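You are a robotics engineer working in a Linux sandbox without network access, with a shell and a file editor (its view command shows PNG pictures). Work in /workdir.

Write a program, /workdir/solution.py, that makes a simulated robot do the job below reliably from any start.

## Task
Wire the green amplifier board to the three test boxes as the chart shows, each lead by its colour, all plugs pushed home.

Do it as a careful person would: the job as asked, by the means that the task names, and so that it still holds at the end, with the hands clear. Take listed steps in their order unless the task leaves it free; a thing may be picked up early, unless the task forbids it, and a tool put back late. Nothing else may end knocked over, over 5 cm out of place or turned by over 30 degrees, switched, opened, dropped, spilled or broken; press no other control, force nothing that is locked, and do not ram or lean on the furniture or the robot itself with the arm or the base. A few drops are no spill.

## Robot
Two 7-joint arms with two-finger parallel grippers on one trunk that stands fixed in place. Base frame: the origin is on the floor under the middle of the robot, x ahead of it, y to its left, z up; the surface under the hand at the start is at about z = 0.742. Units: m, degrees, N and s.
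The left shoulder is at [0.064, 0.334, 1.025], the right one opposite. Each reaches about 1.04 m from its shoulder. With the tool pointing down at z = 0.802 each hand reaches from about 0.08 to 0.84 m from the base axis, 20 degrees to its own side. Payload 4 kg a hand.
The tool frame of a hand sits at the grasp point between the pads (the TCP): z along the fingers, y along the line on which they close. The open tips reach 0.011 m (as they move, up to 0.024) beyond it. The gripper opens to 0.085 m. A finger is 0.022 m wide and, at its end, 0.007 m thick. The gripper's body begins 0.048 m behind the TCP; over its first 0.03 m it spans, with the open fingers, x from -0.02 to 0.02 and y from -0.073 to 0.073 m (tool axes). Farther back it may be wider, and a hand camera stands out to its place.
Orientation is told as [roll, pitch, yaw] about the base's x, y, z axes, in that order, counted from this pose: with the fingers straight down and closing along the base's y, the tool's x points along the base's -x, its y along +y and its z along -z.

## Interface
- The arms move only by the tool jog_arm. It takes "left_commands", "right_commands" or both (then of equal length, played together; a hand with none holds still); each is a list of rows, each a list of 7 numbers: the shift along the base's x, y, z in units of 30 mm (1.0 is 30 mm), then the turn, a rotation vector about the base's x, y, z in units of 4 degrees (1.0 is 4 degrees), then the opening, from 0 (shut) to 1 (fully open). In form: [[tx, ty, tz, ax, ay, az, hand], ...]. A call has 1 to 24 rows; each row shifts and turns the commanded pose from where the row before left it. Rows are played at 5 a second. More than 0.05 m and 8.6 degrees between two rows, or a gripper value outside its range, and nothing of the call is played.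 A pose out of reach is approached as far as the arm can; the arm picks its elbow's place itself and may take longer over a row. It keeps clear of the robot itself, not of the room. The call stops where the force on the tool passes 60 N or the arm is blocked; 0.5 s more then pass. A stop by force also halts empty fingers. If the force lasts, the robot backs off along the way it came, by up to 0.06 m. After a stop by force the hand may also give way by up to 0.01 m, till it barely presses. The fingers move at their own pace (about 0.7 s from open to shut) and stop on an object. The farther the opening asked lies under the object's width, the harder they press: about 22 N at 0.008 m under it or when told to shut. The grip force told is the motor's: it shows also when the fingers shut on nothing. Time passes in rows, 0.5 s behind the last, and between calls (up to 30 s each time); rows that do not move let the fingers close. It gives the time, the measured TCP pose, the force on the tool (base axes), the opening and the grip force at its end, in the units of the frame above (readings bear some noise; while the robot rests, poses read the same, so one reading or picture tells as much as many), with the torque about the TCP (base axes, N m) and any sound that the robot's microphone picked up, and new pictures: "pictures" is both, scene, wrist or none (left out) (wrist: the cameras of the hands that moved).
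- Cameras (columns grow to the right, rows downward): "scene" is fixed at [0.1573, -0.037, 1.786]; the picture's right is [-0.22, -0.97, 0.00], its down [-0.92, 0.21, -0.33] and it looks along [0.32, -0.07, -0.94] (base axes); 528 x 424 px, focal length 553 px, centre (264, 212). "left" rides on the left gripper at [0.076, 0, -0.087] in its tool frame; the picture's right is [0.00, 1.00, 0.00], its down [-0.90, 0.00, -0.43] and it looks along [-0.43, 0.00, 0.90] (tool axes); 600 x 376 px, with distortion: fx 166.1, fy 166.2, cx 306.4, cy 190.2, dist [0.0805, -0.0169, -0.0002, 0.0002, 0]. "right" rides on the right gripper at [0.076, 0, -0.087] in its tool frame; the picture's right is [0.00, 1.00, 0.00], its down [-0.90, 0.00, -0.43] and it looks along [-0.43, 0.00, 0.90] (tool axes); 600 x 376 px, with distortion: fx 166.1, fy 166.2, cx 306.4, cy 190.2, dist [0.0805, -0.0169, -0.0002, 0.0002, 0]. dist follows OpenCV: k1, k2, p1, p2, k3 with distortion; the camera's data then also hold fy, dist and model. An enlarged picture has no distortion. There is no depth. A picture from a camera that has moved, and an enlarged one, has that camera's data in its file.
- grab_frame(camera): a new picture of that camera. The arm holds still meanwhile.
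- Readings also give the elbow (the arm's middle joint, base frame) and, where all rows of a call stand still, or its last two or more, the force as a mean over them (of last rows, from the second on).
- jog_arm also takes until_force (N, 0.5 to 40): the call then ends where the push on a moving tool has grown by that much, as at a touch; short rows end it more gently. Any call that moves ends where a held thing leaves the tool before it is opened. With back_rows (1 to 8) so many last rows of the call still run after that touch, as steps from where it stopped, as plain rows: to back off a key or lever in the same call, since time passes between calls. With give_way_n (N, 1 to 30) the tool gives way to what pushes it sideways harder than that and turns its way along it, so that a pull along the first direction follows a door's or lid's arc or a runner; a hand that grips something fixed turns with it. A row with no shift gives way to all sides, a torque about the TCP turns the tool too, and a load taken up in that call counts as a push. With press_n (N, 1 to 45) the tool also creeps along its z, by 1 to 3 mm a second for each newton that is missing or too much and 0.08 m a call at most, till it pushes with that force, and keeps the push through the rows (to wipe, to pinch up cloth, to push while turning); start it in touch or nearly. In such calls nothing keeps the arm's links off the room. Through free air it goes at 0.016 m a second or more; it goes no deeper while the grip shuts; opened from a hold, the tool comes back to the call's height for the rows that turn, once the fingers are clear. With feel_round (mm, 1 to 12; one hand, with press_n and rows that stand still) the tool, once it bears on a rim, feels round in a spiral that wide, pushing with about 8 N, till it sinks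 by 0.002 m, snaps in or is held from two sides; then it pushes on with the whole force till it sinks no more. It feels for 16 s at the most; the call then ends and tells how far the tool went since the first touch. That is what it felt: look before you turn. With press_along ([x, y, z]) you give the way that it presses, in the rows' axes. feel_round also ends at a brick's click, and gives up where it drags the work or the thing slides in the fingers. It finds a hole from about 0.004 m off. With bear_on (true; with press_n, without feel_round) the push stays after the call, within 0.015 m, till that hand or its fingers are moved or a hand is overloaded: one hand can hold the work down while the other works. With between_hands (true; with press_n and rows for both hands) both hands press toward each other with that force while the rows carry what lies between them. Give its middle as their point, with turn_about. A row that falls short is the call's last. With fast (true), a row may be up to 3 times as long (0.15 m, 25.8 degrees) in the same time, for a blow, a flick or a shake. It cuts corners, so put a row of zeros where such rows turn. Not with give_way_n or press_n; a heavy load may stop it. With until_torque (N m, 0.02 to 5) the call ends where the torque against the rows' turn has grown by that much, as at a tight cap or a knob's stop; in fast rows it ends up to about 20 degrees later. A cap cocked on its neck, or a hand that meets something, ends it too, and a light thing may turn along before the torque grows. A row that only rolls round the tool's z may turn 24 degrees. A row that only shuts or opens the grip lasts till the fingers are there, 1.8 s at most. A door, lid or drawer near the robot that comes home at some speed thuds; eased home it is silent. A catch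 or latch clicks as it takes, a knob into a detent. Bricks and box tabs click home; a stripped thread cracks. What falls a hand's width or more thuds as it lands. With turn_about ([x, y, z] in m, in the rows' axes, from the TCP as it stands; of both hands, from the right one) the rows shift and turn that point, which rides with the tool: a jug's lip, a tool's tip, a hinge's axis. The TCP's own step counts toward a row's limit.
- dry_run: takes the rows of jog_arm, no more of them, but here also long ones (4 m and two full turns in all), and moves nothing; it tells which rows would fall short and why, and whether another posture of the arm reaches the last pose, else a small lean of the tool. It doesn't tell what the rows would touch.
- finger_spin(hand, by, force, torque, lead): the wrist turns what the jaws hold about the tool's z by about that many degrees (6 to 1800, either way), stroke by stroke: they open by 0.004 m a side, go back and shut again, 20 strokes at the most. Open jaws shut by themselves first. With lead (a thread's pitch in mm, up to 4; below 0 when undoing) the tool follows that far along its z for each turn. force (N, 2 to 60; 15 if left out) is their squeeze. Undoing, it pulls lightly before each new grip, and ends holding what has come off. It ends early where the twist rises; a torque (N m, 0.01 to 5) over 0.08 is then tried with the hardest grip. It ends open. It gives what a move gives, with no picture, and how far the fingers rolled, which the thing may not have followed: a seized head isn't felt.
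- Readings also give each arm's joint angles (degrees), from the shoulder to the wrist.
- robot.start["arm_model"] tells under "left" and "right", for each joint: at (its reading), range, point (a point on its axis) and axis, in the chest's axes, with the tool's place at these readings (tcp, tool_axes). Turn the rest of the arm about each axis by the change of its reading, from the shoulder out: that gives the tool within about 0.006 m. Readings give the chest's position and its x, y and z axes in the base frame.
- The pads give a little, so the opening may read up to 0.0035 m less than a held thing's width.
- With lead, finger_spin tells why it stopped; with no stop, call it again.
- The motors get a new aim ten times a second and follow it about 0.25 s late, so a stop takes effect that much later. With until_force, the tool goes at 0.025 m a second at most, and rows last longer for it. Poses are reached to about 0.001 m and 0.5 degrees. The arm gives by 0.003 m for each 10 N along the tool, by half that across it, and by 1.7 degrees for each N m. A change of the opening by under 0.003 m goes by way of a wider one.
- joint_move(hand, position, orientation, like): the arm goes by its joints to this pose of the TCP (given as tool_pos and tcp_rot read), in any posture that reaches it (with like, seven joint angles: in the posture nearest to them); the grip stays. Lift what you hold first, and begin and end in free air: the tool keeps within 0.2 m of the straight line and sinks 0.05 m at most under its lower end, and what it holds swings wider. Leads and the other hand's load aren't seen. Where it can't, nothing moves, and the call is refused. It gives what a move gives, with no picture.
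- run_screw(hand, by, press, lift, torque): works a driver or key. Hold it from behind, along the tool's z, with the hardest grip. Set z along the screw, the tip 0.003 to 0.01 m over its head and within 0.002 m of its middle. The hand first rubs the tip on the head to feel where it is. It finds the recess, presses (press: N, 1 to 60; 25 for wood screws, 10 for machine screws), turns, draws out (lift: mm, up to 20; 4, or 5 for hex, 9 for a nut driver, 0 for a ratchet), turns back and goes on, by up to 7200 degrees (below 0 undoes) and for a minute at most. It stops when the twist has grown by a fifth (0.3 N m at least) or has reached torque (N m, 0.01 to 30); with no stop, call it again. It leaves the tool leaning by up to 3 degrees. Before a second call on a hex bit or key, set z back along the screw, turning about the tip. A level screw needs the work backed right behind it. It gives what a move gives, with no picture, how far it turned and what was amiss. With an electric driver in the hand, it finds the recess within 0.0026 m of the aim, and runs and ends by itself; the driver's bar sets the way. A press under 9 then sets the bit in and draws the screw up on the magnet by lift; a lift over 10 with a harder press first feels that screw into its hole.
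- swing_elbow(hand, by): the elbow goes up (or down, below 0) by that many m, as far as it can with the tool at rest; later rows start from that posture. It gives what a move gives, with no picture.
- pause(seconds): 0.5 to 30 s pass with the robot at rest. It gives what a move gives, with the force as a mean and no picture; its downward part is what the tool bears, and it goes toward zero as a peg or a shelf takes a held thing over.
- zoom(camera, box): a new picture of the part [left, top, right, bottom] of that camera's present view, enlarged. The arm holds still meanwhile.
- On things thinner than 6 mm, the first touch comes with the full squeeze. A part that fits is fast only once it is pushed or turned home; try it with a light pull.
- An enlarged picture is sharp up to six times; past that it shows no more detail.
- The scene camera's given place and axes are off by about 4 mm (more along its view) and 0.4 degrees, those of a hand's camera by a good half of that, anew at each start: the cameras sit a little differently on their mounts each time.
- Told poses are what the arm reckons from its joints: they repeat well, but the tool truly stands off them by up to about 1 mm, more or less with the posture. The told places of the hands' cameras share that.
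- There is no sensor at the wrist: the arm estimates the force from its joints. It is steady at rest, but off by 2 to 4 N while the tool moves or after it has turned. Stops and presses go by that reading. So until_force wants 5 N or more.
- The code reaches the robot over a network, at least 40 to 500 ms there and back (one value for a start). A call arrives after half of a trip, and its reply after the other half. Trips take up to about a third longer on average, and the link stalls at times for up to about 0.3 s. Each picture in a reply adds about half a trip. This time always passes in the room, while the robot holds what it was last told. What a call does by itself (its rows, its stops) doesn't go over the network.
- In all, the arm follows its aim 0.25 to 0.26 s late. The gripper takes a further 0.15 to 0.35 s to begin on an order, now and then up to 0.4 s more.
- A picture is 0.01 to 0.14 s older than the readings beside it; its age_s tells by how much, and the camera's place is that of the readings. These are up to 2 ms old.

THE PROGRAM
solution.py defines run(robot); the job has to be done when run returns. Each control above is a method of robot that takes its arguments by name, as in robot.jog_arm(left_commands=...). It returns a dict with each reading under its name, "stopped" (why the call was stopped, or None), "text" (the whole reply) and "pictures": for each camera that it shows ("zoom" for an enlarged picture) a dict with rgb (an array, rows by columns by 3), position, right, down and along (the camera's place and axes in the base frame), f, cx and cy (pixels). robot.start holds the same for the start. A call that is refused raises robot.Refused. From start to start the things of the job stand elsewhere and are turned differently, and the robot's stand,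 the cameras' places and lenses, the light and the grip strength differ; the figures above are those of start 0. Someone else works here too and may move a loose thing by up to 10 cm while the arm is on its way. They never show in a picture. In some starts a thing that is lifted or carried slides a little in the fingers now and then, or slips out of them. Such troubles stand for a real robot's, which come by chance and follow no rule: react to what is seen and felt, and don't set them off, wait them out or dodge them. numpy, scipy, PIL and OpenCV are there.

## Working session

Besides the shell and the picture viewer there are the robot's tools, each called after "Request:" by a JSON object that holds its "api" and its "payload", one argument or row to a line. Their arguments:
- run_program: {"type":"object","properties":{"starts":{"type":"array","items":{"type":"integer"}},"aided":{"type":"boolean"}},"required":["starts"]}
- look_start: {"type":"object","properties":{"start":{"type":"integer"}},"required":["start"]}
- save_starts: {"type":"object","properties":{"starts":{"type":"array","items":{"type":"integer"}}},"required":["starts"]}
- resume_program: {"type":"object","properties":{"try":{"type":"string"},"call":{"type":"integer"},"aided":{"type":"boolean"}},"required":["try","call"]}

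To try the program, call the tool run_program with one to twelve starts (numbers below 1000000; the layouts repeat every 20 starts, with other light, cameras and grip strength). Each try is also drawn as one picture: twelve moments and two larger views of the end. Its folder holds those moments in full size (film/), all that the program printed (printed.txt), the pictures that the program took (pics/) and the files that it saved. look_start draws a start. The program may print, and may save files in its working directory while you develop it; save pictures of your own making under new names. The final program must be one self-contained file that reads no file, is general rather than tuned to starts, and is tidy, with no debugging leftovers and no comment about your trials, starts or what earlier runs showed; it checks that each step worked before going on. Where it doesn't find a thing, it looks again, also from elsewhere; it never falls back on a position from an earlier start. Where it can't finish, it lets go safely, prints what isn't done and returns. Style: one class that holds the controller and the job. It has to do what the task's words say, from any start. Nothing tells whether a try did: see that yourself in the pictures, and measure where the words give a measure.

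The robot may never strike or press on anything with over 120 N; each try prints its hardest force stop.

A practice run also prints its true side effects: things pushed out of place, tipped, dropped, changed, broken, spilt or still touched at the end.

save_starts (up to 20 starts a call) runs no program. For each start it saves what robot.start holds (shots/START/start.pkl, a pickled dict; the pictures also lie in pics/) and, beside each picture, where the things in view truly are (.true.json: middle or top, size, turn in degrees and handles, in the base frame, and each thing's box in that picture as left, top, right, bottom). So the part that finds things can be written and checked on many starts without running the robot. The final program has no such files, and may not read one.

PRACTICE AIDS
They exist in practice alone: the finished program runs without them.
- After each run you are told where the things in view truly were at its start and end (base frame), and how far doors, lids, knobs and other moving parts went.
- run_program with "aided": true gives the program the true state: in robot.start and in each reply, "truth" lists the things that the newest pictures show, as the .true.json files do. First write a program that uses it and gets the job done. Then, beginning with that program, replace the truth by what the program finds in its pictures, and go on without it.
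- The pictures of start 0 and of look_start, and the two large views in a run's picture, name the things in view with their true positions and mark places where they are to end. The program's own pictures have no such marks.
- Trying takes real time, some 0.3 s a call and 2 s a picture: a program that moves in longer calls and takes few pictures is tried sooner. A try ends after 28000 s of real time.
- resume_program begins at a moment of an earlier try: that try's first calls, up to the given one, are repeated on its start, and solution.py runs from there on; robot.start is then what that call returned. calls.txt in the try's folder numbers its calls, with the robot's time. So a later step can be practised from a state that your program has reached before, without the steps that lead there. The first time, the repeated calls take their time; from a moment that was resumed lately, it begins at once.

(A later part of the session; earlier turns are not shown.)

```bash
cd /workdir && for s in 0 2 14 9; do echo "=== $s"; grep -E "STEP|STOP|SHORT|REFUSED|HEARD|calibration|chart" runs/017_start$s/log.txt | sed -e "s/{'left': //; s/'right': //; s/NOTE //" | cut -c1-210 | awk '/STEP/{printf "%s %s %s %s %s%s | ", $1,$3,$4,$5,$6,$7; next}{print ""; print}' ; echo; done
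```

```text
=== 0

[26] calibration [ 1.0177  2.0325 -1.5574 -0.6979  1.2607 -0.5481  1.7805  0.7503 -2.4063 -6.2414  1.6764 -1.9403  0.4588  0.1883] 114 [0.1542 0.5139 0.8932]

  [29] pic p012__read_chart left

[29] chart [0.9667 1.0000 0.9333 1.0000 1.0000 1.0000]
[49] red pick True None,'across'} | [61] red take True 'upright','across'} | [65] red let go True'upright', | [83] red take True 'upright','upright'} | 
   HEARD snap
[100] red board True None,'upright'} | 
   HEARD snap
[117] red box True None,None} | [128] black pick True 'across',None} | [140] black take True 'across','upright'} | [144] black let go TrueNone, | [156] black take True 'upright','upright'} | 
   HEARD snap
[173] black board True None,'upright'} | 
   HEARD snap
[189] black box True None,None} | [200] yellow pick True None,'across'} | [212] yellow take True 'upright','across'} | [216] yellow let go True'upright', | [228] yellow take True 'upright','upright'} | 
   HEARD snap
[244] yellow board True None,'upright'} | 
   HEARD snap
[261] yellow box True None,None} | [272] green pick True 'across',None} | [284] green take True 'across','upright'} | [288] green let go TrueNone, | [300] green take True 'upright','upright'} | 
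   HEARD snap
[317] green board True None,'upright'} | 
  [326] t718.0 jog_arm r [0.5127, -0.1966, 0.8482] [-0.5, -37.5, 50.5] F [1.1, 1.6, 1.8] gap 0.0121 q [-14, 32, -16, 127, -98, 20, -34] STOP stopped in row 5 (right hand): the force on the tool changed by as mu

   HEARD snap
[338] green box True None,None} | [349] blue pick True 'across',None} | [361] blue take True 'across','upright'} | [365] blue let go TrueNone, | [377] blue take True 'upright','upright'} | 
   HEARD snap
[394] blue board True None,'upright'} | 
   HEARD snap
[409] blue box True None,None} | 
REFUSED joint_move it found no way there; nothing moved

REFUSED joint_move it found no way there; nothing moved

REFUSED joint_move it found no way there; nothing moved

REFUSED joint_move it found no way there; nothing moved

REFUSED joint_move it found no way there; nothing moved

REFUSED joint_move it found no way there; nothing moved

REFUSED joint_move it found no way there; nothing moved

REFUSED joint_move it found no way there; nothing moved

REFUSED joint_move it found no way there; nothing moved

REFUSED joint_move it found no way there; nothing moved

REFUSED joint_move it found no way there; nothing moved

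REFUSED joint_move it found no way there; nothing moved
[419] white pick False None,'across'} | [431] white take False None,'across'} | [444] white take False None,'across'} | 
   HEARD thud, thud
[446] white take False None,None} | [468] white pick True 'across',None} | [487] white take True 'across','upright'} | [491] white let go TrueNone, | [503] white take True 'askew','upright'} | [507] white let go TrueNone, | [519] white take False None,'upright'} | [532] white take True 'askew','upright'} | [536] white let go TrueNone, | 
  [552] t1244.5 jog_arm l [0.5007, 0.07, 0.9548] [2.0, -34.2, 0.6] F [-0.7, 0.3, 0.1] gap 0.0121 q [43, 20, -4, 111, 51, 36, 94] STOP stopped in row 4 (right hand): the force on the tool passed its limit at 60 

  [552] t1244.5 jog_arm r [0.5234, -0.0227, 1.0652] [15.8, -19.3, 74.2] F [3.2, 0.3, -7.6] gap 0.0 q [15, 35, -10, 60, -19, 86, -125] STOP stopped in row 4 (right hand): the force on the tool passed its limit a
[552] white take False 'upright',None} | [558] white take False None,None} | [581] white pick True 'across',None} | [593] white take False 'across',None} | 
=== 2

[27] calibration [ 2.0026  1.8204 -3.4302 -0.8471 -1.8838  4.3083  2.2942 -3.9752 -4.4183  0.7003  2.4496 -5.6508  0.1867  0.1587] 116 [0.1957 0.5022 0.8545]

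  [30] pic p013__read_chart left

[30] chart [0.9667 1.0000 0.9667 1.0000 1.0000 1.0000]
[50] red pick True None,'across'} | [63] red take True 'upright','across'} | 
   SHORT array([ 0.0005, -0.0002,  0.0056]), array([ 0.0031, -0.003 , -0.007 ])} ["left joints allow a turn about the tool's z of: [50.0, -320.0]", "right joints allow a turn about the tool's z of: [100.0, -350
[65] red let go False'upright', | 
   SHORT {array([-0.008 ,  0.0119,  0.0238])} ["right joints allow a turn about the tool's z of: [110.0, -340.0]"]
[68] red let go False'upright', | [81] red take False 'upright',None} | [94] red take False 'upright',None} | [99] red take False None,None} | [122] red pick True 'across',None} | [134] red take True 'across','upright'} | [138] red let go TrueNone, | [150] red take False None,'upright'} | [151] red take False None,'upright'} | 
   HEARD thud, thud
[152] red take False None,None} | [192] red pick False None,None} | [232] red pick False None,None} | [272] red pick False None,None} | [312] red pick False None,None} | [352] red pick False None,None} | [392] red pick False None,None} | [432] red pick False None,None} | [457] black pick True 'across',None} | [469] black take True 'across','upright'} | [473] black let go TrueNone, | [485] black take True 'upright','upright'} | 
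   HEARD snap
[501] black board True None,'upright'} | 
   HEARD snap
[517] black box True None,None} | [529] yellow pick True None,'across'} | [542] yellow take True 'upright','across'} | [546] yellow let go True'upright', | [558] yellow take True 'upright','upright'} | 
   HEARD snap
[574] yellow board True None,'upright'} | 
   HEARD snap
[590] yellow box True None,None} | [602] green pick True 'across',None} | [614] green take True 'across','upright'} | [618] green let go TrueNone, | [630] green take True 'upright','upright'} | 
   HEARD snap
[646] green board True None,'upright'} | 
   HEARD snap
[663] green box True None,None} | [674] blue pick True 'across',None} | [686] blue take True 'across','upright'} | [690] blue let go TrueNone, | [706] blue take True 'upright','upright'} | 
   HEARD snap
[722] blue board True None,'upright'} | 
   HEARD snap
[737] blue box True None,None} | [739] white pick False None,None} | [743] white pick False None,None} | [747] white pick False None,None} | [751] white pick False None,None} | [755] white pick False None,None} | [759] white pick False None,None} | [763] white pick False None,None} | 
=== 14

[16] calibration [ 1.221   1.3428  0.826  -0.8842  1.581   0.0247  0.4256  0.6975 -1.0473 -1.2952  0.7616  1.0348  0.1605  0.2469] 58 [0.0943 0.2773 0.4936]

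  [19] pic p007__read_chart left

[19] chart [0.9667 1.0000 0.9333 1.0000 1.0000 1.0000]
[39] red pick True None,'across'} | [51] red take True 'upright','across'} | 
   SHORT array([-0.001 , -0.0004,  0.0061]), array([ 0.0041, -0.0044, -0.0078])} ["left joints allow a turn about the tool's z of: [70.0, -310.0]", "right joints allow a turn about the tool's z of: [100.0, -250
[53] red let go False'upright', | 
   SHORT {array([-0.011 ,  0.0129,  0.0254])} ["right joints allow a turn about the tool's z of: [110.0, -250.0]"]
[56] red let go False'upright', | [69] red take False 'upright',None} | [82] red take False 'upright',None} | [87] red take False None,None} | [110] red pick True 'across',None} | [122] red take False 'across',None} | [135] red take False 'across',None} | [140] red take False None,None} | [163] red pick True 'across',None} | [175] red take False 'across',None} | [205] black pick True 'across',None} | [217] black take True 'across','upright'} | [221] black let go TrueNone, | [233] black take True 'upright','upright'} | 
   HEARD snap
[251] black board True None,'upright'} | 
   HEARD snap
[268] black box True None,None} | [280] yellow pick True None,'across'} | [293] yellow take True 'upright','across'} | 
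   SHORT array([-0.0013,  0.001 ,  0.0087]), array([ 0.0045, -0.0053, -0.0086])} ["left joints allow a turn about the tool's z of: [40.0, -320.0]", "right joints allow a turn about the tool's z of: [280.0, -70.
[295] yellow let go False'upright', | 
   SHORT array([-0.0014,  0.001 ,  0.0061]), array([ 0.0022, -0.0043, -0.007 ])} ["left joints allow a turn about the tool's z of: [40.0, -320.0]", "right joints allow a turn about the tool's z of: [280.0, -70.
[296] yellow let go False'upright', | 
   SHORT {array([-0.0049,  0.0072,  0.0145])} ["right joints allow a turn about the tool's z of: [290.0, -70.0]"]
[299] yellow let go False'upright', | [312] yellow take False 'upright',None} | [325] yellow take False 'upright',None} | [330] yellow take False None,None} | [353] yellow pick True 'across',None} | [365] yellow take True 'across','upright'} | [369] yellow let go TrueNone, | [381] yellow take True 'upright','upright'} | 
   HEARD snap
[398] yellow board True None,'upright'} | 
   HEARD snap
[414] yellow box True None,None} | [435] green pick True 'across',None} | [447] green take True 'across','upright'} | [451] green let go TrueNone, | [463] green take True 'upright','upright'} | 
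   HEARD snap
[481] green board True None,'upright'} | 
   HEARD snap
[498] green box True None,None} | [509] blue pick True 'across',None} | [521] blue take True 'across','upright'} | [525] blue let go TrueNone, | [537] blue take True 'upright','upright'} | 
   HEARD snap
[554] blue board True None,'upright'} | 
   HEARD snap
[570] blue box True None,None} | [581] white pick True None,'across'} | [593] white take False None,'across'} | [606] white take False None,'across'} | 
   HEARD thud, thud
[608] white take False None,None} | [630] white pick True 'across',None} | [642] white take True 'across','askew'} | [646] white let go TrueNone, | [658] white take False None,'askew'} | [659] white take False None,'askew'} | 
   HEARD thud, thud
[660] white take False None,None} | [682] white pick True 'across',None} | [694] white take True 'across','askew'} | [698] white let go TrueNone, | [710] white take False None,'askew'} | 
   HEARD thud, thud

=== 9

[25] calibration [-0.1795 -0.845   2.7275 -2.8923  1.0974 -0.0533  1.4004  1.7296 -0.9675  3.1508  1.0827  1.7782  0.6465  0.8362] 112 [0.4173 1.1085 2.0396]

  [28] pic p012__read_chart left

[28] chart [0.9667 1.0000 0.9667 1.0000 1.0000 1.0000]
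[48] red pick True None,'across'} | [60] red take True 'upright','across'} | 
   SHORT array([-0.0005, -0.0005,  0.0061]), array([ 0.0036, -0.0043, -0.0077])} ["left joints allow a turn about the tool's z of: [70.0, -310.0]", "right joints allow a turn about the tool's z of: [100.0, -350
[62] red let go False'upright', | 
  [63] t152.6 jog_arm l [0.4812, 0.1169, 1.1675] [2.1, -14.4, 7.8] F [1.8, -1.0, -3.1] gap 0.0115 q [2, 21, -50, 68, 29, 92, 125] STOP stopped in row 1 (left hand): the force on the tool passed its limit at 60 

  [63] t152.6 jog_arm r [0.548, -0.0191, 1.1117] [0.1, -60.5, 80.8] F [-0.6, -1.3, 0.9] gap 0.0119 q [3, 24, -4, 94, -67, 64, -72] STOP stopped in row 1 (left hand): the force on the tool passed its limit at 60
[63] red let go False'upright', | 
   SHORT {array([-0.0049,  0.0068,  0.0145])} ["right joints allow a turn about the tool's z of: [100.0, -250.0]", 'stops so far: 1, the hardest at 60 N']
[66] red let go False'upright', | [79] red take False 'upright',None} | [92] red take False 'upright',None} | [97] red take False None,None} | [120] red pick True 'across',None} | [132] red take False 'across',None} | [145] red take False 'across',None} | [150] red take False None,None} | [173] red pick True 'across',None} | [186] red take True 'across','upright'} | [190] red let go TrueNone, | [208] red take True 'upright','upright'} | 
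   HEARD snap
[224] red board True None,'upright'} | [231] red box False None,'askew'} | 
   HEARD pop
[239] red unplug True 'upright',None} | [251] red take False 'upright',None} | [282] black pick True 'across',None} | [294] black take True 'across','upright'} | 
   HEARD thud
[298] black let go TrueNone, | [310] black take True 'upright','upright'} | 
   HEARD snap
[327] black board True None,'upright'} | 
   HEARD snap
[346] black box True None,None} | [357] yellow pick True None,'across'} | [369] yellow take True 'upright','across'} | 
   SHORT array([-0.0006, -0.0003,  0.0067]), array([ 0.0036, -0.0045, -0.009 ])} ["left joints allow a turn about the tool's z of: [50.0, -320.0]", "right joints allow a turn about the tool's z of: [100.0, -350
[371] yellow let go False'upright', | 
   SHORT array([-0.0019,  0.0001,  0.0054]), array([ 0.0033, -0.0039, -0.0066])} ["left joints allow a turn about the tool's z of: [50.0, -320.0]", "right joints allow a turn about the tool's z of: [100.0, -350
[372] yellow let go False'upright', | 
  [373] t862.7 jog_arm l [-0.8571, 1.024, 1.8528] [179.2, -3.7, 73.9] F [-5271.4, 20011.2, 5726.6] gap 0.0595 q [2, 4, -9, 17, 6, 21, 31] STOP stopped in row 1: the simulation cannot go on; the commanded pose i

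  [373] t862.7 jog_arm r [-0.3404, 0.991, 1.8386] [179.6, -12.1, 88.5] F [-28.4, -59.9, -7.9] gap 0.05 q [-1, 6, -3, 23, -16, 14, -17] STOP stopped in row 1: the simulation cannot go on; the commanded pose is n

   HEARD snap, snap
[373] yellow let go False'upright', | 
```

View /workdir/runs/017_start0/film.png

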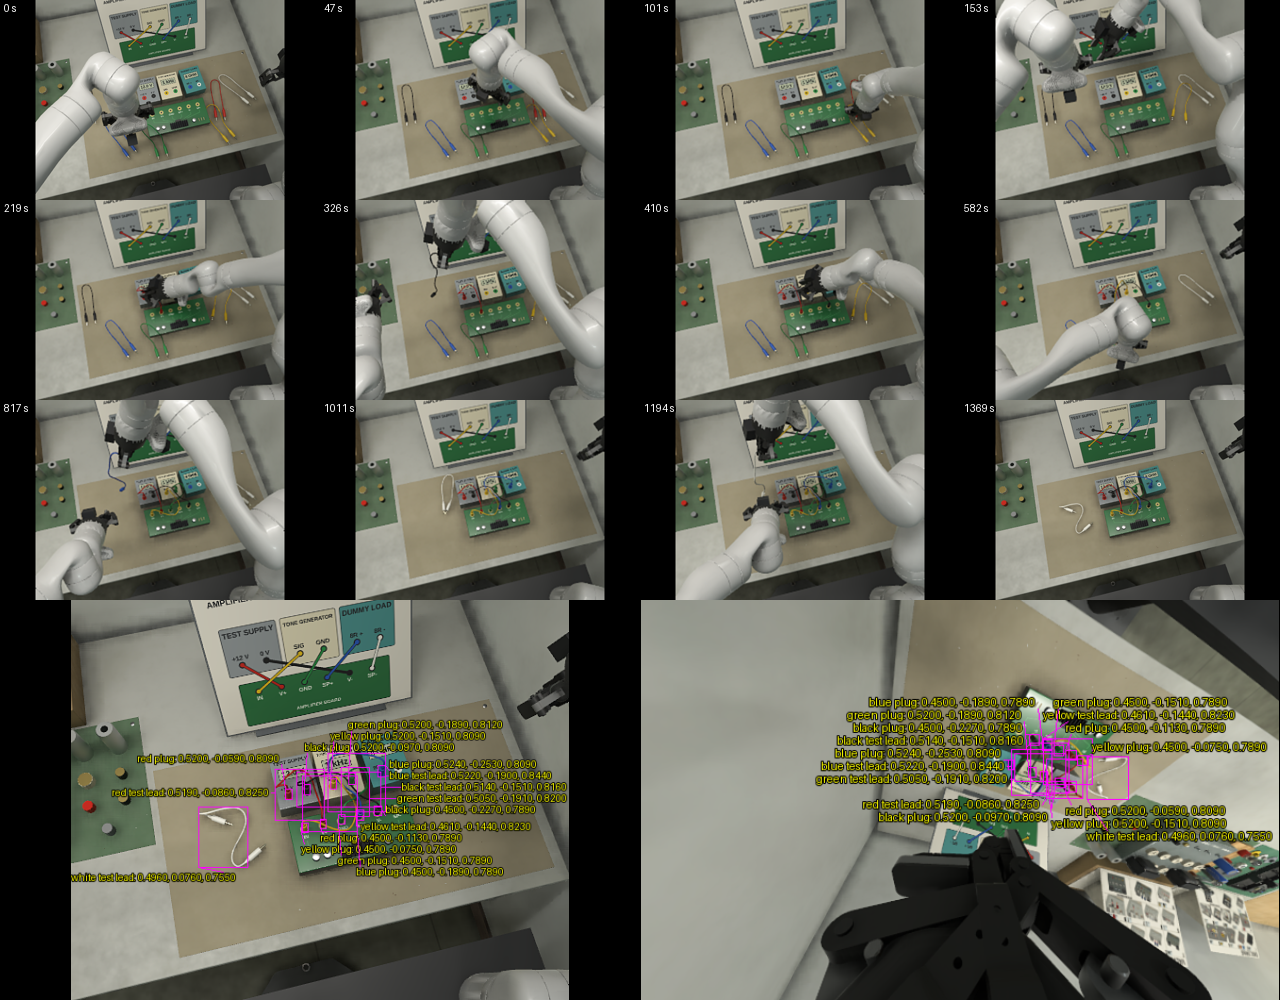

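```bash
cd /workdir && sed -n '/>> take_hanging \[left red/,/>> take_hanging \[right red/p' runs/017_start9/log.txt | head -60 | cut -c1-260; echo ......; tail -32 runs/017_start9/log.txt | cut -c1-330; ls runs/017_start9 | grep -v "^p[0-9]\|^state"; ls runs/017_start9/film
```

```text
>> take_hanging [left red 0] [48]
  [49] t125.8 jog_arm r [0.5188, 0.1208, 1.2248] [-0.2, -60.0, 92.8] F [0.0, -2.8, -1.8] gap 0.0119 q [19, 27, -4, 66, -58, 71, -97] 
  [51] t130.5 jog_arm l [0.4026, 0.1856, 1.0113] [0.1, -35.1, 8.1] F [0.5, 0.2, -0.6] gap 0.0511 q [4, -2, -40, 127, 42, 40, 99] 
  [52] pic p021_red_find_hanging left
      truth [([0.523, 0.123, 0.9], 2, -173.0), ([0.518, 0.146, 1.228], 150, 1.0)]
NOTE [52] hanging Plug(0.69,[0.5392 0.1186 0.8951],[ 0.088 -0.05   0.995])
  [53] t134.1 jog_arm l [0.4748, 0.0988, 0.9634] [0.1, -34.9, 8.2] F [0.8, -0.2, 0.1] gap 0.0511 q [15, 22, -41, 115, 64, 50, 75] 
  [54] pic p022_red_find_hanging left
      truth [([0.523, 0.123, 0.9], 2, -173.0), ([0.518, 0.147, 1.228], 150, 1.0)]
NOTE [54] hanging Plug(0.72,[0.5203 0.1226 0.9066],[-0.026 -0.027  0.999])
<< find_hanging Plug(0.72,[0.5203 0.1226 0.9066],[-0.026 -0.027  0.999]) cpu 3.7
NOTE [54] take [0 35.0000] 0.1155
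  [55] t138.2 jog_arm l [0.4629, 0.1141, 0.9244] [0.3, -36.9, 8.2] F [2.2, 0.1, 0.2] gap 0.0511 q [19, 24, -37, 123, 76, 47, 60] 
  [56] t139.9 jog_arm l [0.5137, 0.1221, 0.9251] [0.9, -36.8, 7.8] F [-0.1, 0.1, 0.9] gap 0.0511 q [15, 27, -35, 117, 76, 45, 68] 
  [57] t141.7 jog_arm l [0.5136, 0.1221, 0.9254] [0.9, -36.8, 7.7] F [0.0, 0.0, 0.7] gap 0.0119 q [15, 27, -35, 117, 76, 45, 68] 
  [58] pic p023_red_take_hanging left
      truth [([0.523, 0.124, 0.9], 2, -173.0), ([0.518, 0.147, 1.228], 150, 1.0)]
NOTE [58] grip left 0.8082 [0.0058 0.0003 0.0194] [-0.5778 -0.0081 -0.8161] 35.2984 0.0083 was [ 0.0059 -0.      0.019 ] [-0.5748 -0.     -0.8183]
  [59] t145.2 jog_arm l [0.5069, 0.1621, 0.9434] [0.9, -36.1, 11.5] F [0.0, -1.2, -0.2] gap 0.0119 q [10, 22, -36, 119, 71, 44, 72] 
  [59] t145.2 jog_arm r [0.5392, 0.0818, 1.1235] [0.0, -59.9, 88.8] F [0.1, -1.2, -1.5] gap 0.0119 q [14, 29, -5, 83, -64, 63, -80] 
  [60] t147.1 jog_arm l [0.4997, 0.202, 0.9619] [0.1, -34.6, 16.3] F [0.8, -1.3, -0.9] gap 0.0119 q [3, 17, -36, 119, 63, 43, 80] 
  [60] t147.1 jog_arm r [0.5604, 0.0424, 1.0221] [-0.1, -60.1, 84.9] F [0.2, -1.9, -1.3] gap 0.0119 q [8, 35, -6, 93, -72, 56, -62] 
<< take_hanging True cpu 5.0
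NOTE [60] STEP red take True {'left': 'upright', 'right': 'across'}
>> let_hang [right] [60]
  [61] t149.1 jog_arm l [0.49, 0.1594, 1.068] [0.2, -25.0, 12.1] F [0.2, 1.0, -0.9] gap 0.0119 q [-5, 13, -47, 98, 33, 61, 115] 
  [61] t149.1 jog_arm r [0.556, 0.0094, 1.0631] [-0.3, -60.1, 83.0] F [-0.2, -0.7, -1.9] gap 0.0119 q [6, 30, -5, 94, -70, 59, -66] 
  [62] t151.3 jog_arm l [0.4814, 0.1176, 1.1682] [2.0, -14.3, 8.0] F [4.4, -4.6, -11.9] gap 0.0119 q [2, 21, -50, 68, 29, 92, 125] 
  [62] t151.3 jog_arm r [0.5473, -0.0186, 1.112] [0.3, -60.6, 80.2] F [-2.8, 2.8, 9.2] gap 0.0119 q [3, 24, -4, 94, -68, 63, -72] 
   SHORT {'left': array([-0.0005, -0.0005,  0.0061]), 'right': array([ 0.0036, -0.0043, -0.0077])} ["left joints allow a turn about the tool's z of: [70.0, -310.0]", "right joints allow a turn about the tool's z of: [100.0, -350.0]"]
<< let_hang False cpu 0.0
NOTE [62] STEP red let go False {'left': 'upright', 'right': 'across'}
>> let_hang [right] [62]
  [63] t152.6 jog_arm l [0.4812, 0.1169, 1.1675] [2.1, -14.4, 7.8] F [1.8, -1.0, -3.1] gap 0.0115 q [2, 21, -50, 68, 29, 92, 125] STOP stopped in row 1 (left hand): the force on the tool passed its limit at 60 N (the readings are from after the stop); the comm
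  [63] t152.6 jog_arm r [0.548, -0.0191, 1.1117] [0.1, -60.5, 80.8] F [-0.6, -1.3, 0.9] gap 0.0119 q [3, 24, -4, 94, -67, 64, -72] STOP stopped in row 1 (left hand): the force on the tool passed its limit at 60 N (the readings are from after the stop); the com
<< let_hang False cpu 0.0
NOTE [63] STEP red let go False {'left': 'upright', 'right': 'across'}
>> let_hang [right] [63]
  [64] t153.5 jog_arm l [0.4816, 0.1172, 1.168] [1.9, -14.4, 8.0] F [4.9, -3.9, -11.5] gap 0.0115 q [2, 21, -50, 68, 29, 92, 125] 
  [64] t153.5 jog_arm r [0.548, -0.0196, 1.1108] [0.2, -61.1, 80.7] F [-4.2, 3.5, 10.5] gap 0.0119 q [3, 24, -4, 94, -68, 64, -71] 
  [65] t156.5 jog_arm r [0.5462, -0.0171, 1.1176] [0.6, -62.0, 80.5] F [0.8, -1.8, -1.8] gap 0.0504 q [2, 24, -4, 94, -69, 64, -71] 
  [66] t157.9 jog_arm r [0.5511, -0.0939, 1.1231] [0.0, -60.3, 80.3] F [-0.3, -1.0, -1.4] gap 0.0504 q [-4, 23, -1, 93, -64, 72, -70] 
   SHORT {'right': array([-0.0049,  0.0068,  0.0145])} ["right joints allow a turn about the tool's z of: [100.0, -250.0]", 'stops so far: 1, the hardest at 60 N']
<< let_hang False cpu 0.0
NOTE [66] STEP red let go False {'left': 'upright', 'right': None}
  [67] t160.6 jog_arm r [0.4404, -0.3078, 1.1701] [-0.1, -14.9, 36.9] F [1.4, 1.5, -2.2] gap 0.0504 q [2, 0, 7, 85, -10, 83, -138] 
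>> take_hanging [right red 0] [67]
>> take_hanging [left red 6] [190]
  [191] t442.0 joint_move r [0.513, 0.0897, 1.177] [0.1, -14.8, 77.7] F [0.6, 0.9, -2.9] gap 0.0115 q [38, 39, 1, 27, -11, 102, -143] 
  [193] t455.4 joint_move l [0.4029, 0.1857, 1.0103] [-0.2, -35.0, 8.2] F [1.5, -1.0, -0.6] gap 0.0504 q [54, -3, 8, 128, 45, 41, 96] 
  [194] pic p063_red_find_hanging left
      truth [([0.521, 0.092, 0.885], 13, 3.0), ([0.511, 0.08, 1.149], 47, 162.0)]
NOTE [194] hanging Plug(0.60,[0.5421 0.0918 0.8756],[0.212 0.149 0.966])
  [195] t459.9 jog_arm l [0.4771, 0.0751, 0.9446] [0.1, -34.8, 6.1] F [1.3, 0.2, -0.1] gap 0.0504 q [54, 20, 7, 115, 50, 34, 86] 
  [196] pic p064_red_find_hanging left
      truth [([0.57, 0.122, 0.888], 7, -1.0), ([0.511, 0.08, 1.149], 47, 162.0)]
NOTE [196] hanging Plug(0.33,[0.5699 0.117  0.8937],[-0.066  0.11   0.992])
  [197] t464.9 jog_arm l [0.4743, 0.161, 0.9324] [0.1, -35.2, 9.4] F [1.2, -1.2, 0.3] gap 0.0504 q [50, 16, 13, 126, 59, 26, 81] 
  [198] pic p065_red_find_hanging left
      truth [([0.568, 0.093, 0.887], 11, -2.0), ([0.512, 0.08, 1.149], 47, 162.0)]
......
  [365] t849.9 jog_arm l [0.5133, 0.1271, 0.9282] [2.8, -37.6, 7.2] F [-1.8, 0.0, -1.6] gap 0.0514 q [23, 25, -25, 117, 73, 43, 70] 
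  [366] t851.8 jog_arm l [0.5132, 0.1271, 0.9282] [2.8, -37.6, 7.2] F [-1.7, -0.2, -1.7] gap 0.0119 q [23, 25, -25, 117, 73, 43, 70] 
  [367] pic p104_yel_take_hanging left
      truth [([0.524, 0.13, 0.903], 4, -169.0), ([0.52, 0.147, 1.228], 147, 2.0)]
NOTE [367] grip left 0.7669 [0.005  0.0006 0.0203] [-0.5831 -0.0071 -0.8124] 35.6705 0.0085 was [0.0051 0.     0.0199] [-0.5753 -0.     -0.818 ]
  [368] t854.9 jog_arm l [0.5072, 0.1645, 0.945] [1.4, -36.2, 11.6] F [-2.5, 0.4, -2.3] gap 0.0119 q [18, 20, -26, 119, 67, 41, 75] 
  [368] t854.9 jog_arm r [0.541, 0.0816, 1.1227] [0.7, -59.8, 88.2] F [-0.2, -1.8, -0.6] gap 0.0119 q [8, 30, -14, 82, -59, 60, -82] 
  [369] t856.7 jog_arm l [0.4998, 0.2016, 0.9617] [-0.2, -35.1, 16.3] F [-0.4, -1.1, -1.8] gap 0.0119 q [12, 15, -26, 120, 61, 39, 81] 
  [369] t856.7 jog_arm r [0.5593, 0.0428, 1.0218] [-0.5, -60.3, 85.4] F [-0.3, -2.8, -0.4] gap 0.0119 q [2, 36, -16, 93, -68, 52, -63] 
<< take_hanging True cpu 5.8
NOTE [369] STEP yellow take True {'left': 'upright', 'right': 'across'}
>> let_hang [right] [369]
  [370] t858.9 jog_arm l [0.4892, 0.1584, 1.0683] [0.4, -25.1, 12.1] F [-0.6, -1.0, -1.5] gap 0.0119 q [4, 11, -35, 98, 30, 60, 118] 
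  [370] t858.9 jog_arm r [0.5553, 0.0097, 1.0632] [0.3, -60.0, 82.2] F [0.4, -1.9, -2.2] gap 0.0119 q [0, 30, -14, 94, -66, 55, -68] 
  [371] t861.0 jog_arm l [0.4806, 0.1168, 1.1682] [2.3, -14.1, 7.8] F [3.2, -5.4, -13.7] gap 0.0119 q [9, 18, -38, 68, 24, 90, 129] 
  [371] t861.0 jog_arm r [0.5464, -0.019, 1.1139] [-0.4, -60.8, 81.4] F [-2.6, 3.1, 9.9] gap 0.0119 q [-3, 24, -13, 94, -64, 60, -73] 
   SHORT {'left': array([-0.0006, -0.0003,  0.0067]), 'right': array([ 0.0036, -0.0045, -0.009 ])} ["left joints allow a turn about the tool's z of: [50.0, -320.0]", "right joints allow a turn about the tool's z of: [100.0, -350.0]", 'stops so far: 1, the hardest at 60 N']
<< let_hang False cpu 0.0
NOTE [371] STEP yellow let go False {'left': 'upright', 'right': 'across'}
>> let_hang [right] [371]
  [372] t861.9 jog_arm l [0.4819, 0.1164, 1.1695] [1.4, -14.6, 8.0] F [5.9, -7.6, -21.2] gap 0.0119 q [9, 18, -38, 68, 23, 90, 129] 
  [372] t861.9 jog_arm r [0.5467, -0.0196, 1.1115] [0.7, -60.7, 79.8] F [-7.4, 5.4, 19.0] gap 0.0119 q [-3, 24, -13, 94, -65, 60, -73] 
   SHORT {'left': array([-0.0019,  0.0001,  0.0054]), 'right': array([ 0.0033, -0.0039, -0.0066])} ["left joints allow a turn about the tool's z of: [50.0, -320.0]", "right joints allow a turn about the tool's z of: [100.0, -350.0]", 'stops so far: 1, the hardest at 60 N']
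<< let_hang False cpu 0.0
NOTE [372] STEP yellow let go False {'left': 'upright', 'right': 'across'}
>> let_hang [right] [372]
  [373] t862.7 jog_arm l [-0.8571, 1.024, 1.8528] [179.2, -3.7, 73.9] F [-5271.4, 20011.2, 5726.6] gap 0.0595 q [2, 4, -9, 17, 6, 21, 31] STOP stopped in row 1: the simulation cannot go on; the commanded pose is now the measured one
  [373] t862.7 jog_arm r [-0.3404, 0.991, 1.8386] [179.6, -12.1, 88.5] F [-28.4, -59.9, -7.9] gap 0.05 q [-1, 6, -3, 23, -16, 14, -17] STOP stopped in row 1: the simulation cannot go on; the commanded pose is now the measured one
   HEARD snap, snap
<< let_hang False cpu 0.0
NOTE [373] STEP yellow let go False {'left': 'upright', 'right': 'across'}
>> let_hang [right] [373]
calls.txt
film
film.png
log.txt
pics
printed.txt
solution.py
start.pk
00_0s.png
01_39s.png
02_67s.png
03_116s.png
04_151s.png
05_192s.png
06_252s.png
07_315s.png
08_406s.png
09_562s.png
10_693s.png
11_859s.png
```

```bash
cd /workdir && cat mont.py && python3 mont.py 2 1.5 runs/017_start9/film/04_151s.png runs/017_start9/film/11_859s.png runs/017_start9/film/05_192s.png runs/017_start0/film/03_*.png
```

```text
import sys,cv2,numpy as np
def mont(files,out,cols=2,scale=1.0):
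    ims=[cv2.imread(f) if isinstance(f,str) else f for f in files]
    if scale!=1: ims=[cv2.resize(i,None,fx=scale,fy=scale,interpolation=cv2.INTER_AREA if scale<1 else cv2.INTER_CUBIC) for i in ims]
    h=max(i.shape[0] for i in ims); w=max(i.shape[1] for i in ims)
    rows=(len(ims)+cols-1)//cols
    M=np.zeros((rows*h,cols*w,3),np.uint8)
    for k,i in enumerate(ims):
        i=i.copy()
        if isinstance(files[k],str): cv2.putText(i,files[k].split('/')[-1][:-4],(3,14),0,0.5,(0,255,255),1)
        M[k//cols*h:k//cols*h+i.shape[0],k%cols*w:k%cols*w+i.shape[1]]=i
    cv2.imwrite(out,M)
if __name__=='__main__':
    mont(sys.argv[3:],'/workdir/v/m.png',int(sys.argv[1]),float(sys.argv[2]))
```

View /workdir/v/m.png

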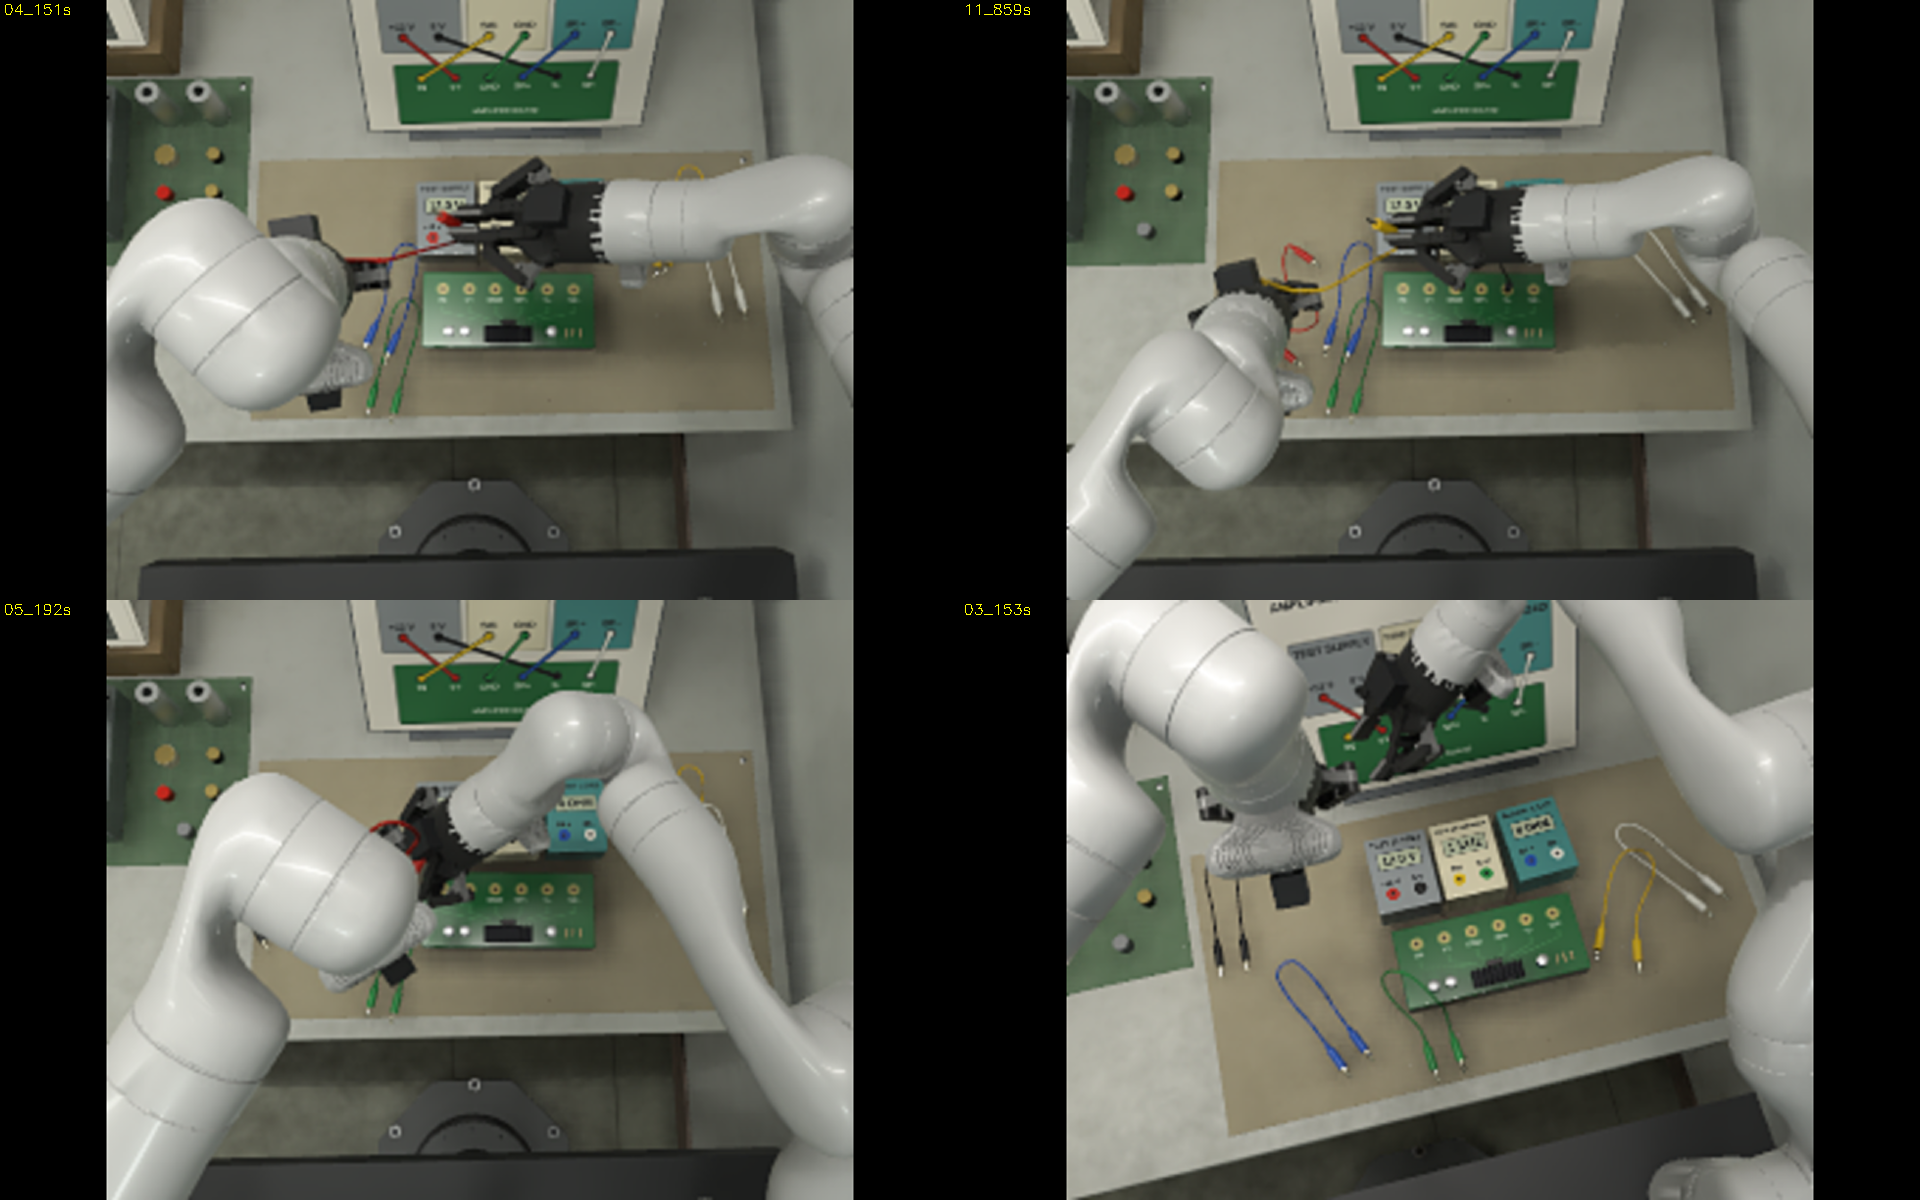

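```bash
cd /workdir && sed -n '/>> pick \[white/,$p' runs/017_start0/log.txt | grep -v "lying_plugs \[\]" | head -120 | sed -e 's/F \[[^]]*\]//' | cut -c1-200
```

```text
>> pick [white] [409]
<< lying_plugs [Plug(0.61,[ 0.426  -0.4721  0.748 ],[0.843 0.537 0.   ]) Plug(0.59,[ 0.4451 -0.5024  0.748 ],[0.845 0.535 0.   ])] cpu 2.5
<< lying_plugs [Plug(0.63,[ 0.4451 -0.5025  0.748 ],[0.845 0.534 0.   ])] cpu 2.8
<< spot_lead Plug(0.63,[ 0.4451 -0.5025  0.748 ],[0.845 0.534 0.   ]) cpu 16.9
  [410] t910.1 jog_arm r [0.4456, -0.4421, 0.9071] [-0.2, 0.3, 17.6]  gap 0.0196 q [0, 23, 22, 108, -10, 52, -136] 
  [411] pic p093_whi_pick right
<< lying_plugs [Plug(0.64,[ 0.4453 -0.5023  0.748 ],[0.845 0.535 0.   ]) Plug(0.63,[ 0.4261 -0.4719  0.748 ],[0.845 0.534 0.   ])] cpu 1.8
  [412] t924.9 joint_move r [0.4386, -0.4637, 0.8932] [0.1, -0.2, -147.6]  gap 0.0196 q [-19, 23, 0, 108, 0, 48, 52] 
  [413] t926.4 jog_arm r [0.4386, -0.4641, 0.8224] [-0.2, 0.2, -147.7]  gap 0.0196 q [-20, 31, 0, 113, 0, 36, 52] 
  [414] pic p094_whi_take_lying right
<< lying_plugs [Plug(0.66,[ 0.4269 -0.4717  0.748 ],[0.846 0.533 0.   ]) Plug(0.55,[ 0.4463 -0.5019  0.748 ],[0.842 0.539 0.   ])] cpu 1.7
  [415] t930.6 jog_arm r [0.4398, -0.4636, 0.7884] [0.2, -0.1, -147.7]  gap 0.0196 q [-19, 35, 0, 114, 0, 30, 52] 
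  [416] t932.2 jog_arm r [0.4392, -0.464, 0.7686] [-0.2, 0.2, -147.7]  gap 0.0196 q [-19, 38, 1, 115, -2, 28, 54] 
  [417] t933.5 jog_arm r [0.4393, -0.4639, 0.7689] [-0.2, 0.2, -147.7]  gap 0.0121 q [-19, 38, 1, 115, -2, 28, 54] 
  [418] t935.3 jog_arm r [0.4392, -0.464, 0.8287] [-0.2, 0.2, -147.7]  gap 0.0117 q [-19, 30, 2, 112, -2, 37, 54] 
  [419] t938.2 jog_arm r [0.4393, -0.464, 1.0821] [-0.2, 0.2, -147.6]  gap 0.0117 q [-18, 12, 2, 86, -1, 82, 53] 
REFUSED joint_move it found no way there; nothing moved
REFUSED joint_move it found no way there; nothing moved
REFUSED joint_move it found no way there; nothing moved
REFUSED joint_move it found no way there; nothing moved
REFUSED joint_move it found no way there; nothing moved
REFUSED joint_move it found no way there; nothing moved
REFUSED joint_move it found no way there; nothing moved
REFUSED joint_move it found no way there; nothing moved
REFUSED joint_move it found no way there; nothing moved
REFUSED joint_move it found no way there; nothing moved
REFUSED joint_move it found no way there; nothing moved
REFUSED joint_move it found no way there; nothing moved
<< pick False cpu 22.9
NOTE [419] STEP white pick False {'left': None, 'right': 'across'}
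>> take_hanging [left white 0] [419]
  [420] t946.2 jog_arm r [0.5192, 0.0166, 1.2244] [0.6, -60.0, 84.9]  gap 0.0121 q [14, 18, 5, 80, -63, 75, -90] 
  [422] t951.3 jog_arm l [0.4149, 0.1006, 1.0109] [-0.1, -34.9, -1.5]  gap 0.0508 q [36, 5, -17, 120, 45, 40, 98] 
  [423] pic p095_whi_find_hanging left
NOTE [423] hanging Plug(0.33,[ 0.4479 -0.0519  0.9539],[ 0.541 -0.033  0.84 ])
  [424] t955.2 jog_arm l [0.3805, -0.0468, 1.0226] [0.3, -34.7, -11.9]  gap 0.0508 q [47, 16, -24, 105, 48, 51, 94] 
  [425] pic p096_whi_find_hanging left
NOTE [425] hanging Plug(0.20,[ 0.4087 -0.0092  0.9744],[0.495 0.012 0.869])
  [426] t959.7 jog_arm l [0.3759, 0.0251, 0.9933] [0.0, -35.4, -12.3]  gap 0.0508 q [42, 9, -22, 120, 52, 40, 91] 
  [427] pic p097_whi_find_hanging left
NOTE [427] hanging Plug(0.37,[ 0.4116 -0.078   0.9487],[0.45  0.082 0.889])
  [428] t963.5 jog_arm l [0.2799, -0.0393, 1.0576] [0.0, -34.7, -16.9]  gap 0.0508 q [52, 7, -31, 109, 43, 58, 93] 
  [429] pic p098_whi_find_hanging left
NOTE [429] hanging Plug(0.20,[ 0.4068 -0.0736  0.9509],[0.531 0.001 0.847])
  [430] t967.6 jog_arm l [0.3687, 0.0096, 1.017] [0.1, -35.1, -17.0]  gap 0.0508 q [41, 7, -24, 117, 46, 40, 102] 
  [431] pic p099_whi_find_hanging left
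NOTE [431] hanging Plug(0.34,[ 0.4219 -0.0927  0.9602],[0.42  0.064 0.905])
<< find_hanging None cpu 10.8
<< take_hanging False cpu 10.8
NOTE [431] STEP white take False {'left': None, 'right': 'across'}
  [432] t973.3 jog_arm l [0.4602, 0.38, 1.1002] [-0.3, -14.8, 39.7]  gap 0.0508 q [7, 4, 8, 95, 9, 70, 139] 
>> take_hanging [left white 1] [432]
  [433] t976.0 joint_move r [0.5204, 0.0182, 1.2241] [-0.1, -60.1, 110.8]  gap 0.0117 q [-3, 40, -32, 50, -40, 92, -94] 
  [435] t981.6 jog_arm l [0.4154, 0.1022, 1.01] [-0.1, -34.9, -1.6]  gap 0.0508 q [33, 5, -19, 121, 46, 40, 98] 
  [436] pic p100_whi_find_hanging left
NOTE [436] hanging Plug(0.33,[ 0.4486 -0.0518  0.9535],[0.496 0.026 0.868])
  [437] t985.9 jog_arm l [0.3805, -0.0483, 1.0223] [0.2, -35.3, -12.0]  gap 0.0508 q [49, 15, -22, 106, 48, 50, 94] 
  [438] pic p101_whi_find_hanging left
NOTE [438] hanging Plug(0.22,[ 0.4095 -0.0124  0.9737],[0.446 0.043 0.894])
  [439] t991.4 jog_arm l [0.3762, 0.0246, 0.9922] [0.1, -34.8, -11.9]  gap 0.0508 q [44, 9, -20, 120, 51, 40, 92] 
  [440] pic p102_whi_find_hanging left
NOTE [440] hanging Plug(0.35,[ 0.416  -0.0825  0.9459],[0.464 0.064 0.884])
  [441] t995.3 jog_arm l [0.2845, -0.0431, 1.0553] [-0.2, -35.1, -16.8]  gap 0.0508 q [54, 7, -29, 109, 43, 57, 92] 
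  [442] pic p103_whi_find_hanging left
NOTE [442] hanging Plug(0.18,[ 0.4161 -0.0826  0.9459],[0.472 0.056 0.88 ])
  [443] t1000.2 jog_arm l [0.3729, 0.0045, 1.0147] [0.0, -35.0, -16.9]  gap 0.0508 q [42, 8, -22, 117, 46, 40, 101] 
  [444] pic p104_whi_find_hanging left
NOTE [444] hanging Plug(0.36,[ 0.4195 -0.0925  0.9611],[ 0.514 -0.06   0.856])
<< find_hanging None cpu 11.6
<< take_hanging False cpu 11.7
NOTE [444] STEP white take False {'left': None, 'right': 'across'}
  [445] t1005.4 jog_arm l [0.4601, 0.3796, 1.1006] [0.1, -14.9, 39.6]  gap 0.0508 q [8, 4, 8, 95, 9, 70, 139] 
>> lay_down [right] [445]
  [446] t1006.9 jog_arm r [0.5203, 0.0177, 1.2243] [-0.2, -60.1, 110.8]  gap 0.0499 q [-3, 40, -32, 50, -40, 92, -94] 
   HEARD thud, thud
<< lay_down None cpu 0.0
NOTE [446] STEP white take False {'left': None, 'right': None}
  [447] t1010.7 jog_arm r [0.4406, -0.412, 1.1697] [0.1, -14.9, 21.6]  gap 0.0499 q [-27, 2, -7, 84, -10, 83, -138] 
>> pick [white] [447]
  [448] t1014.4 jog_arm l [0.3904, 0.029, 1.0125] [-0.2, -10.2, -9.8]  gap 0.0508 q [36, 16, -13, 96, 11, 61, 136] 
  [449] pic p105_whi_look_over left
  [450] pic p106_whi_look_over left
  [451] pic p107_whi_look_over left
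  [452] pic p108_whi_look_over left
  [453] t1019.6 jog_arm l [0.4594, 0.3793, 1.1003] [-0.1, -14.8, 39.5]  gap 0.0508 q [7, 4, 8, 95, 9, 70, 139] 
  [454] t1021.4 jog_arm r [0.3896, -0.372, 1.0119] [0.1, -9.8, 26.6]  gap 0.0499 q [-23, 1, -10, 114, -7, 58, -137] 
  [455] pic p109_whi_look_over right
  [456] pic p110_whi_look_over right
<< lying_plugs [Plug(0.55,[0.5165 0.0342 0.748 ],[ 0.993 -0.117  0.   ]) Plug(0.55,[0.5117 0.0156 0.748 ],[ 0.844 -0.536  0.   ])] cpu 2.9
<< spot_lead Plug(0.55,[0.5165 0.0342 0.748 ],[ 0.993 -0.117  0.   ]) cpu 16.0
  [457] t1039.7 jog_arm r [0.44, -0.4124, 1.1697] [-0.4, -15.1, 21.4]  gap 0.0499 q [-25, 2, -6, 84, -10, 83, -139] 
  [458] t1043.6 jog_arm l [0.5171, 0.0344, 0.9089] [0.0, 0.0, -0.7]  gap 0.0187 q [29, 39, -7, 77, 5, 64, 144] 
  [459] pic p111_whi_pick left
<< lying_plugs [Plug(0.57,[0.5174 0.034  0.748 ],[ 0.993 -0.116  0.   ]) Plug(0.57,[0.5125 0.0152 0.748 ],[ 0.843 -0.537  0.   ])] cpu 1.8
  [460] t1049.1 jog_arm l [0.532, 0.032, 0.8926] [0.0, 0.1, -6.6]  gap 0.0187 q [27, 42, -9, 75, 6, 64, 150] 
  [461] t1051.0 jog_arm l [0.5322, 0.0314, 0.8226] [0.0, 0.0, -6.5]  gap 0.0187 q [27, 47, -9, 79, 8, 54, 148] 
  [462] pic p112_whi_take_lying left
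<< lying_plugs [Plug(0.65,[0.5131 0.015  0.748 ],[ 0.842 -0.539  0.   ]) Plug(0.62,[0.5179 0.0336 0.748 ],[ 0.994 -0.107  0.   ])] cpu 1.7
  [463] t1055.2 jog_arm l [0.5321, 0.0322, 0.788] [0.0, 0.0, -6.4]  gap 0.0187 q [28, 50, -7, 81, 7, 50, 149] 
  [464] t1056.8 jog_arm l [0.5339, 0.0324, 0.7694] [0.0, -0.1, -6.9]  gap 0.0187 q [28, 51, -7, 81, 8, 48, 149] 
  [465] t1058.1 jog_arm l [0.533, 0.0315, 0.7689] [0.4, -0.1, -7.0]  gap 0.0121 q [28, 51, -7, 81, 8, 48, 149] 
  [466] t1059.9 jog_arm l [0.5331, 0.0316, 0.8288] [0.4, -0.2, -6.9]  gap 0.0121 q [28, 46, -8, 79, 8, 56, 149] 
  [467] t1062.8 jog_arm l [0.5327, 0.0313, 1.0808] [0.5, -0.1, -6.9]  gap 0.0117 q [28, 36, -10, 49, 6, 95, 151] 
  [468] t1073.6 joint_move l [0.5327, 0.0309, 1.2317] [0.2, 30.0, 180.0]  gap 0.0121 q [41, 18, -3, 58, 21, 81, -43] 
<< pick True cpu 22.0
NOTE [468] STEP white pick True {'left': 'across', 'right': None}
>> take_hanging [right white 3] [468]
  [469] t1075.5 jog_arm l [0.5191, 0.0187, 1.2238] [0.4, 60.2, 178.9]  gap 0.0117 q [57, 7, -1, 95, 62, 55, -84] 
  [471] t1080.9 jog_arm r [0.6194, -0.0728, 1.0112] [0.7, -34.9, 100.6]  gap 0.0508 q [-4, 47, -30, 56, -14, 78, -93] 
  [472] pic p113_whi_find_hanging right
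NOTE [472] hanging Plug(0.47,[0.5106 0.0434 0.898 ],[0.217 0.075 0.973])
  [473] t1084.5 jog_arm r [0.5156, -0.0238, 0.9675] [-0.4, -35.0, 102.9]  gap 0.0508 q [-5, 39, -34, 84, -17, 57, -90] 
  [474] pic p114_whi_find_hanging right
NOTE [474] hanging Plug(0.42,[0.523  0.0214 0.9112],[ 0.245 -0.019  0.969])
  [475] t1089.5 jog_arm r [0.5982, -0.0524, 0.9491] [0.2, -35.4, 100.8]  gap 0.0508 q [-4, 48, -30, 68, -15, 65, -89] 
  [476] pic p115_whi_find_hanging right
NOTE [476] hanging Plug(0.25,[0.5227 0.0241 0.9093],[ 0.245 -0.007  0.97 ])
  [477] t1094.2 jog_arm r [0.548, -0.1137, 1.0206] [-0.4, -34.7, 100.7]  gap 0.0508 q [-14, 36, -33, 77, -17, 70, -87] 
  [478] pic p116_whi_find_hanging right
NOTE [478] hanging Plug(0.45,[0.5196 0.0429 0.898 ],[0.239 0.094 0.967])
```

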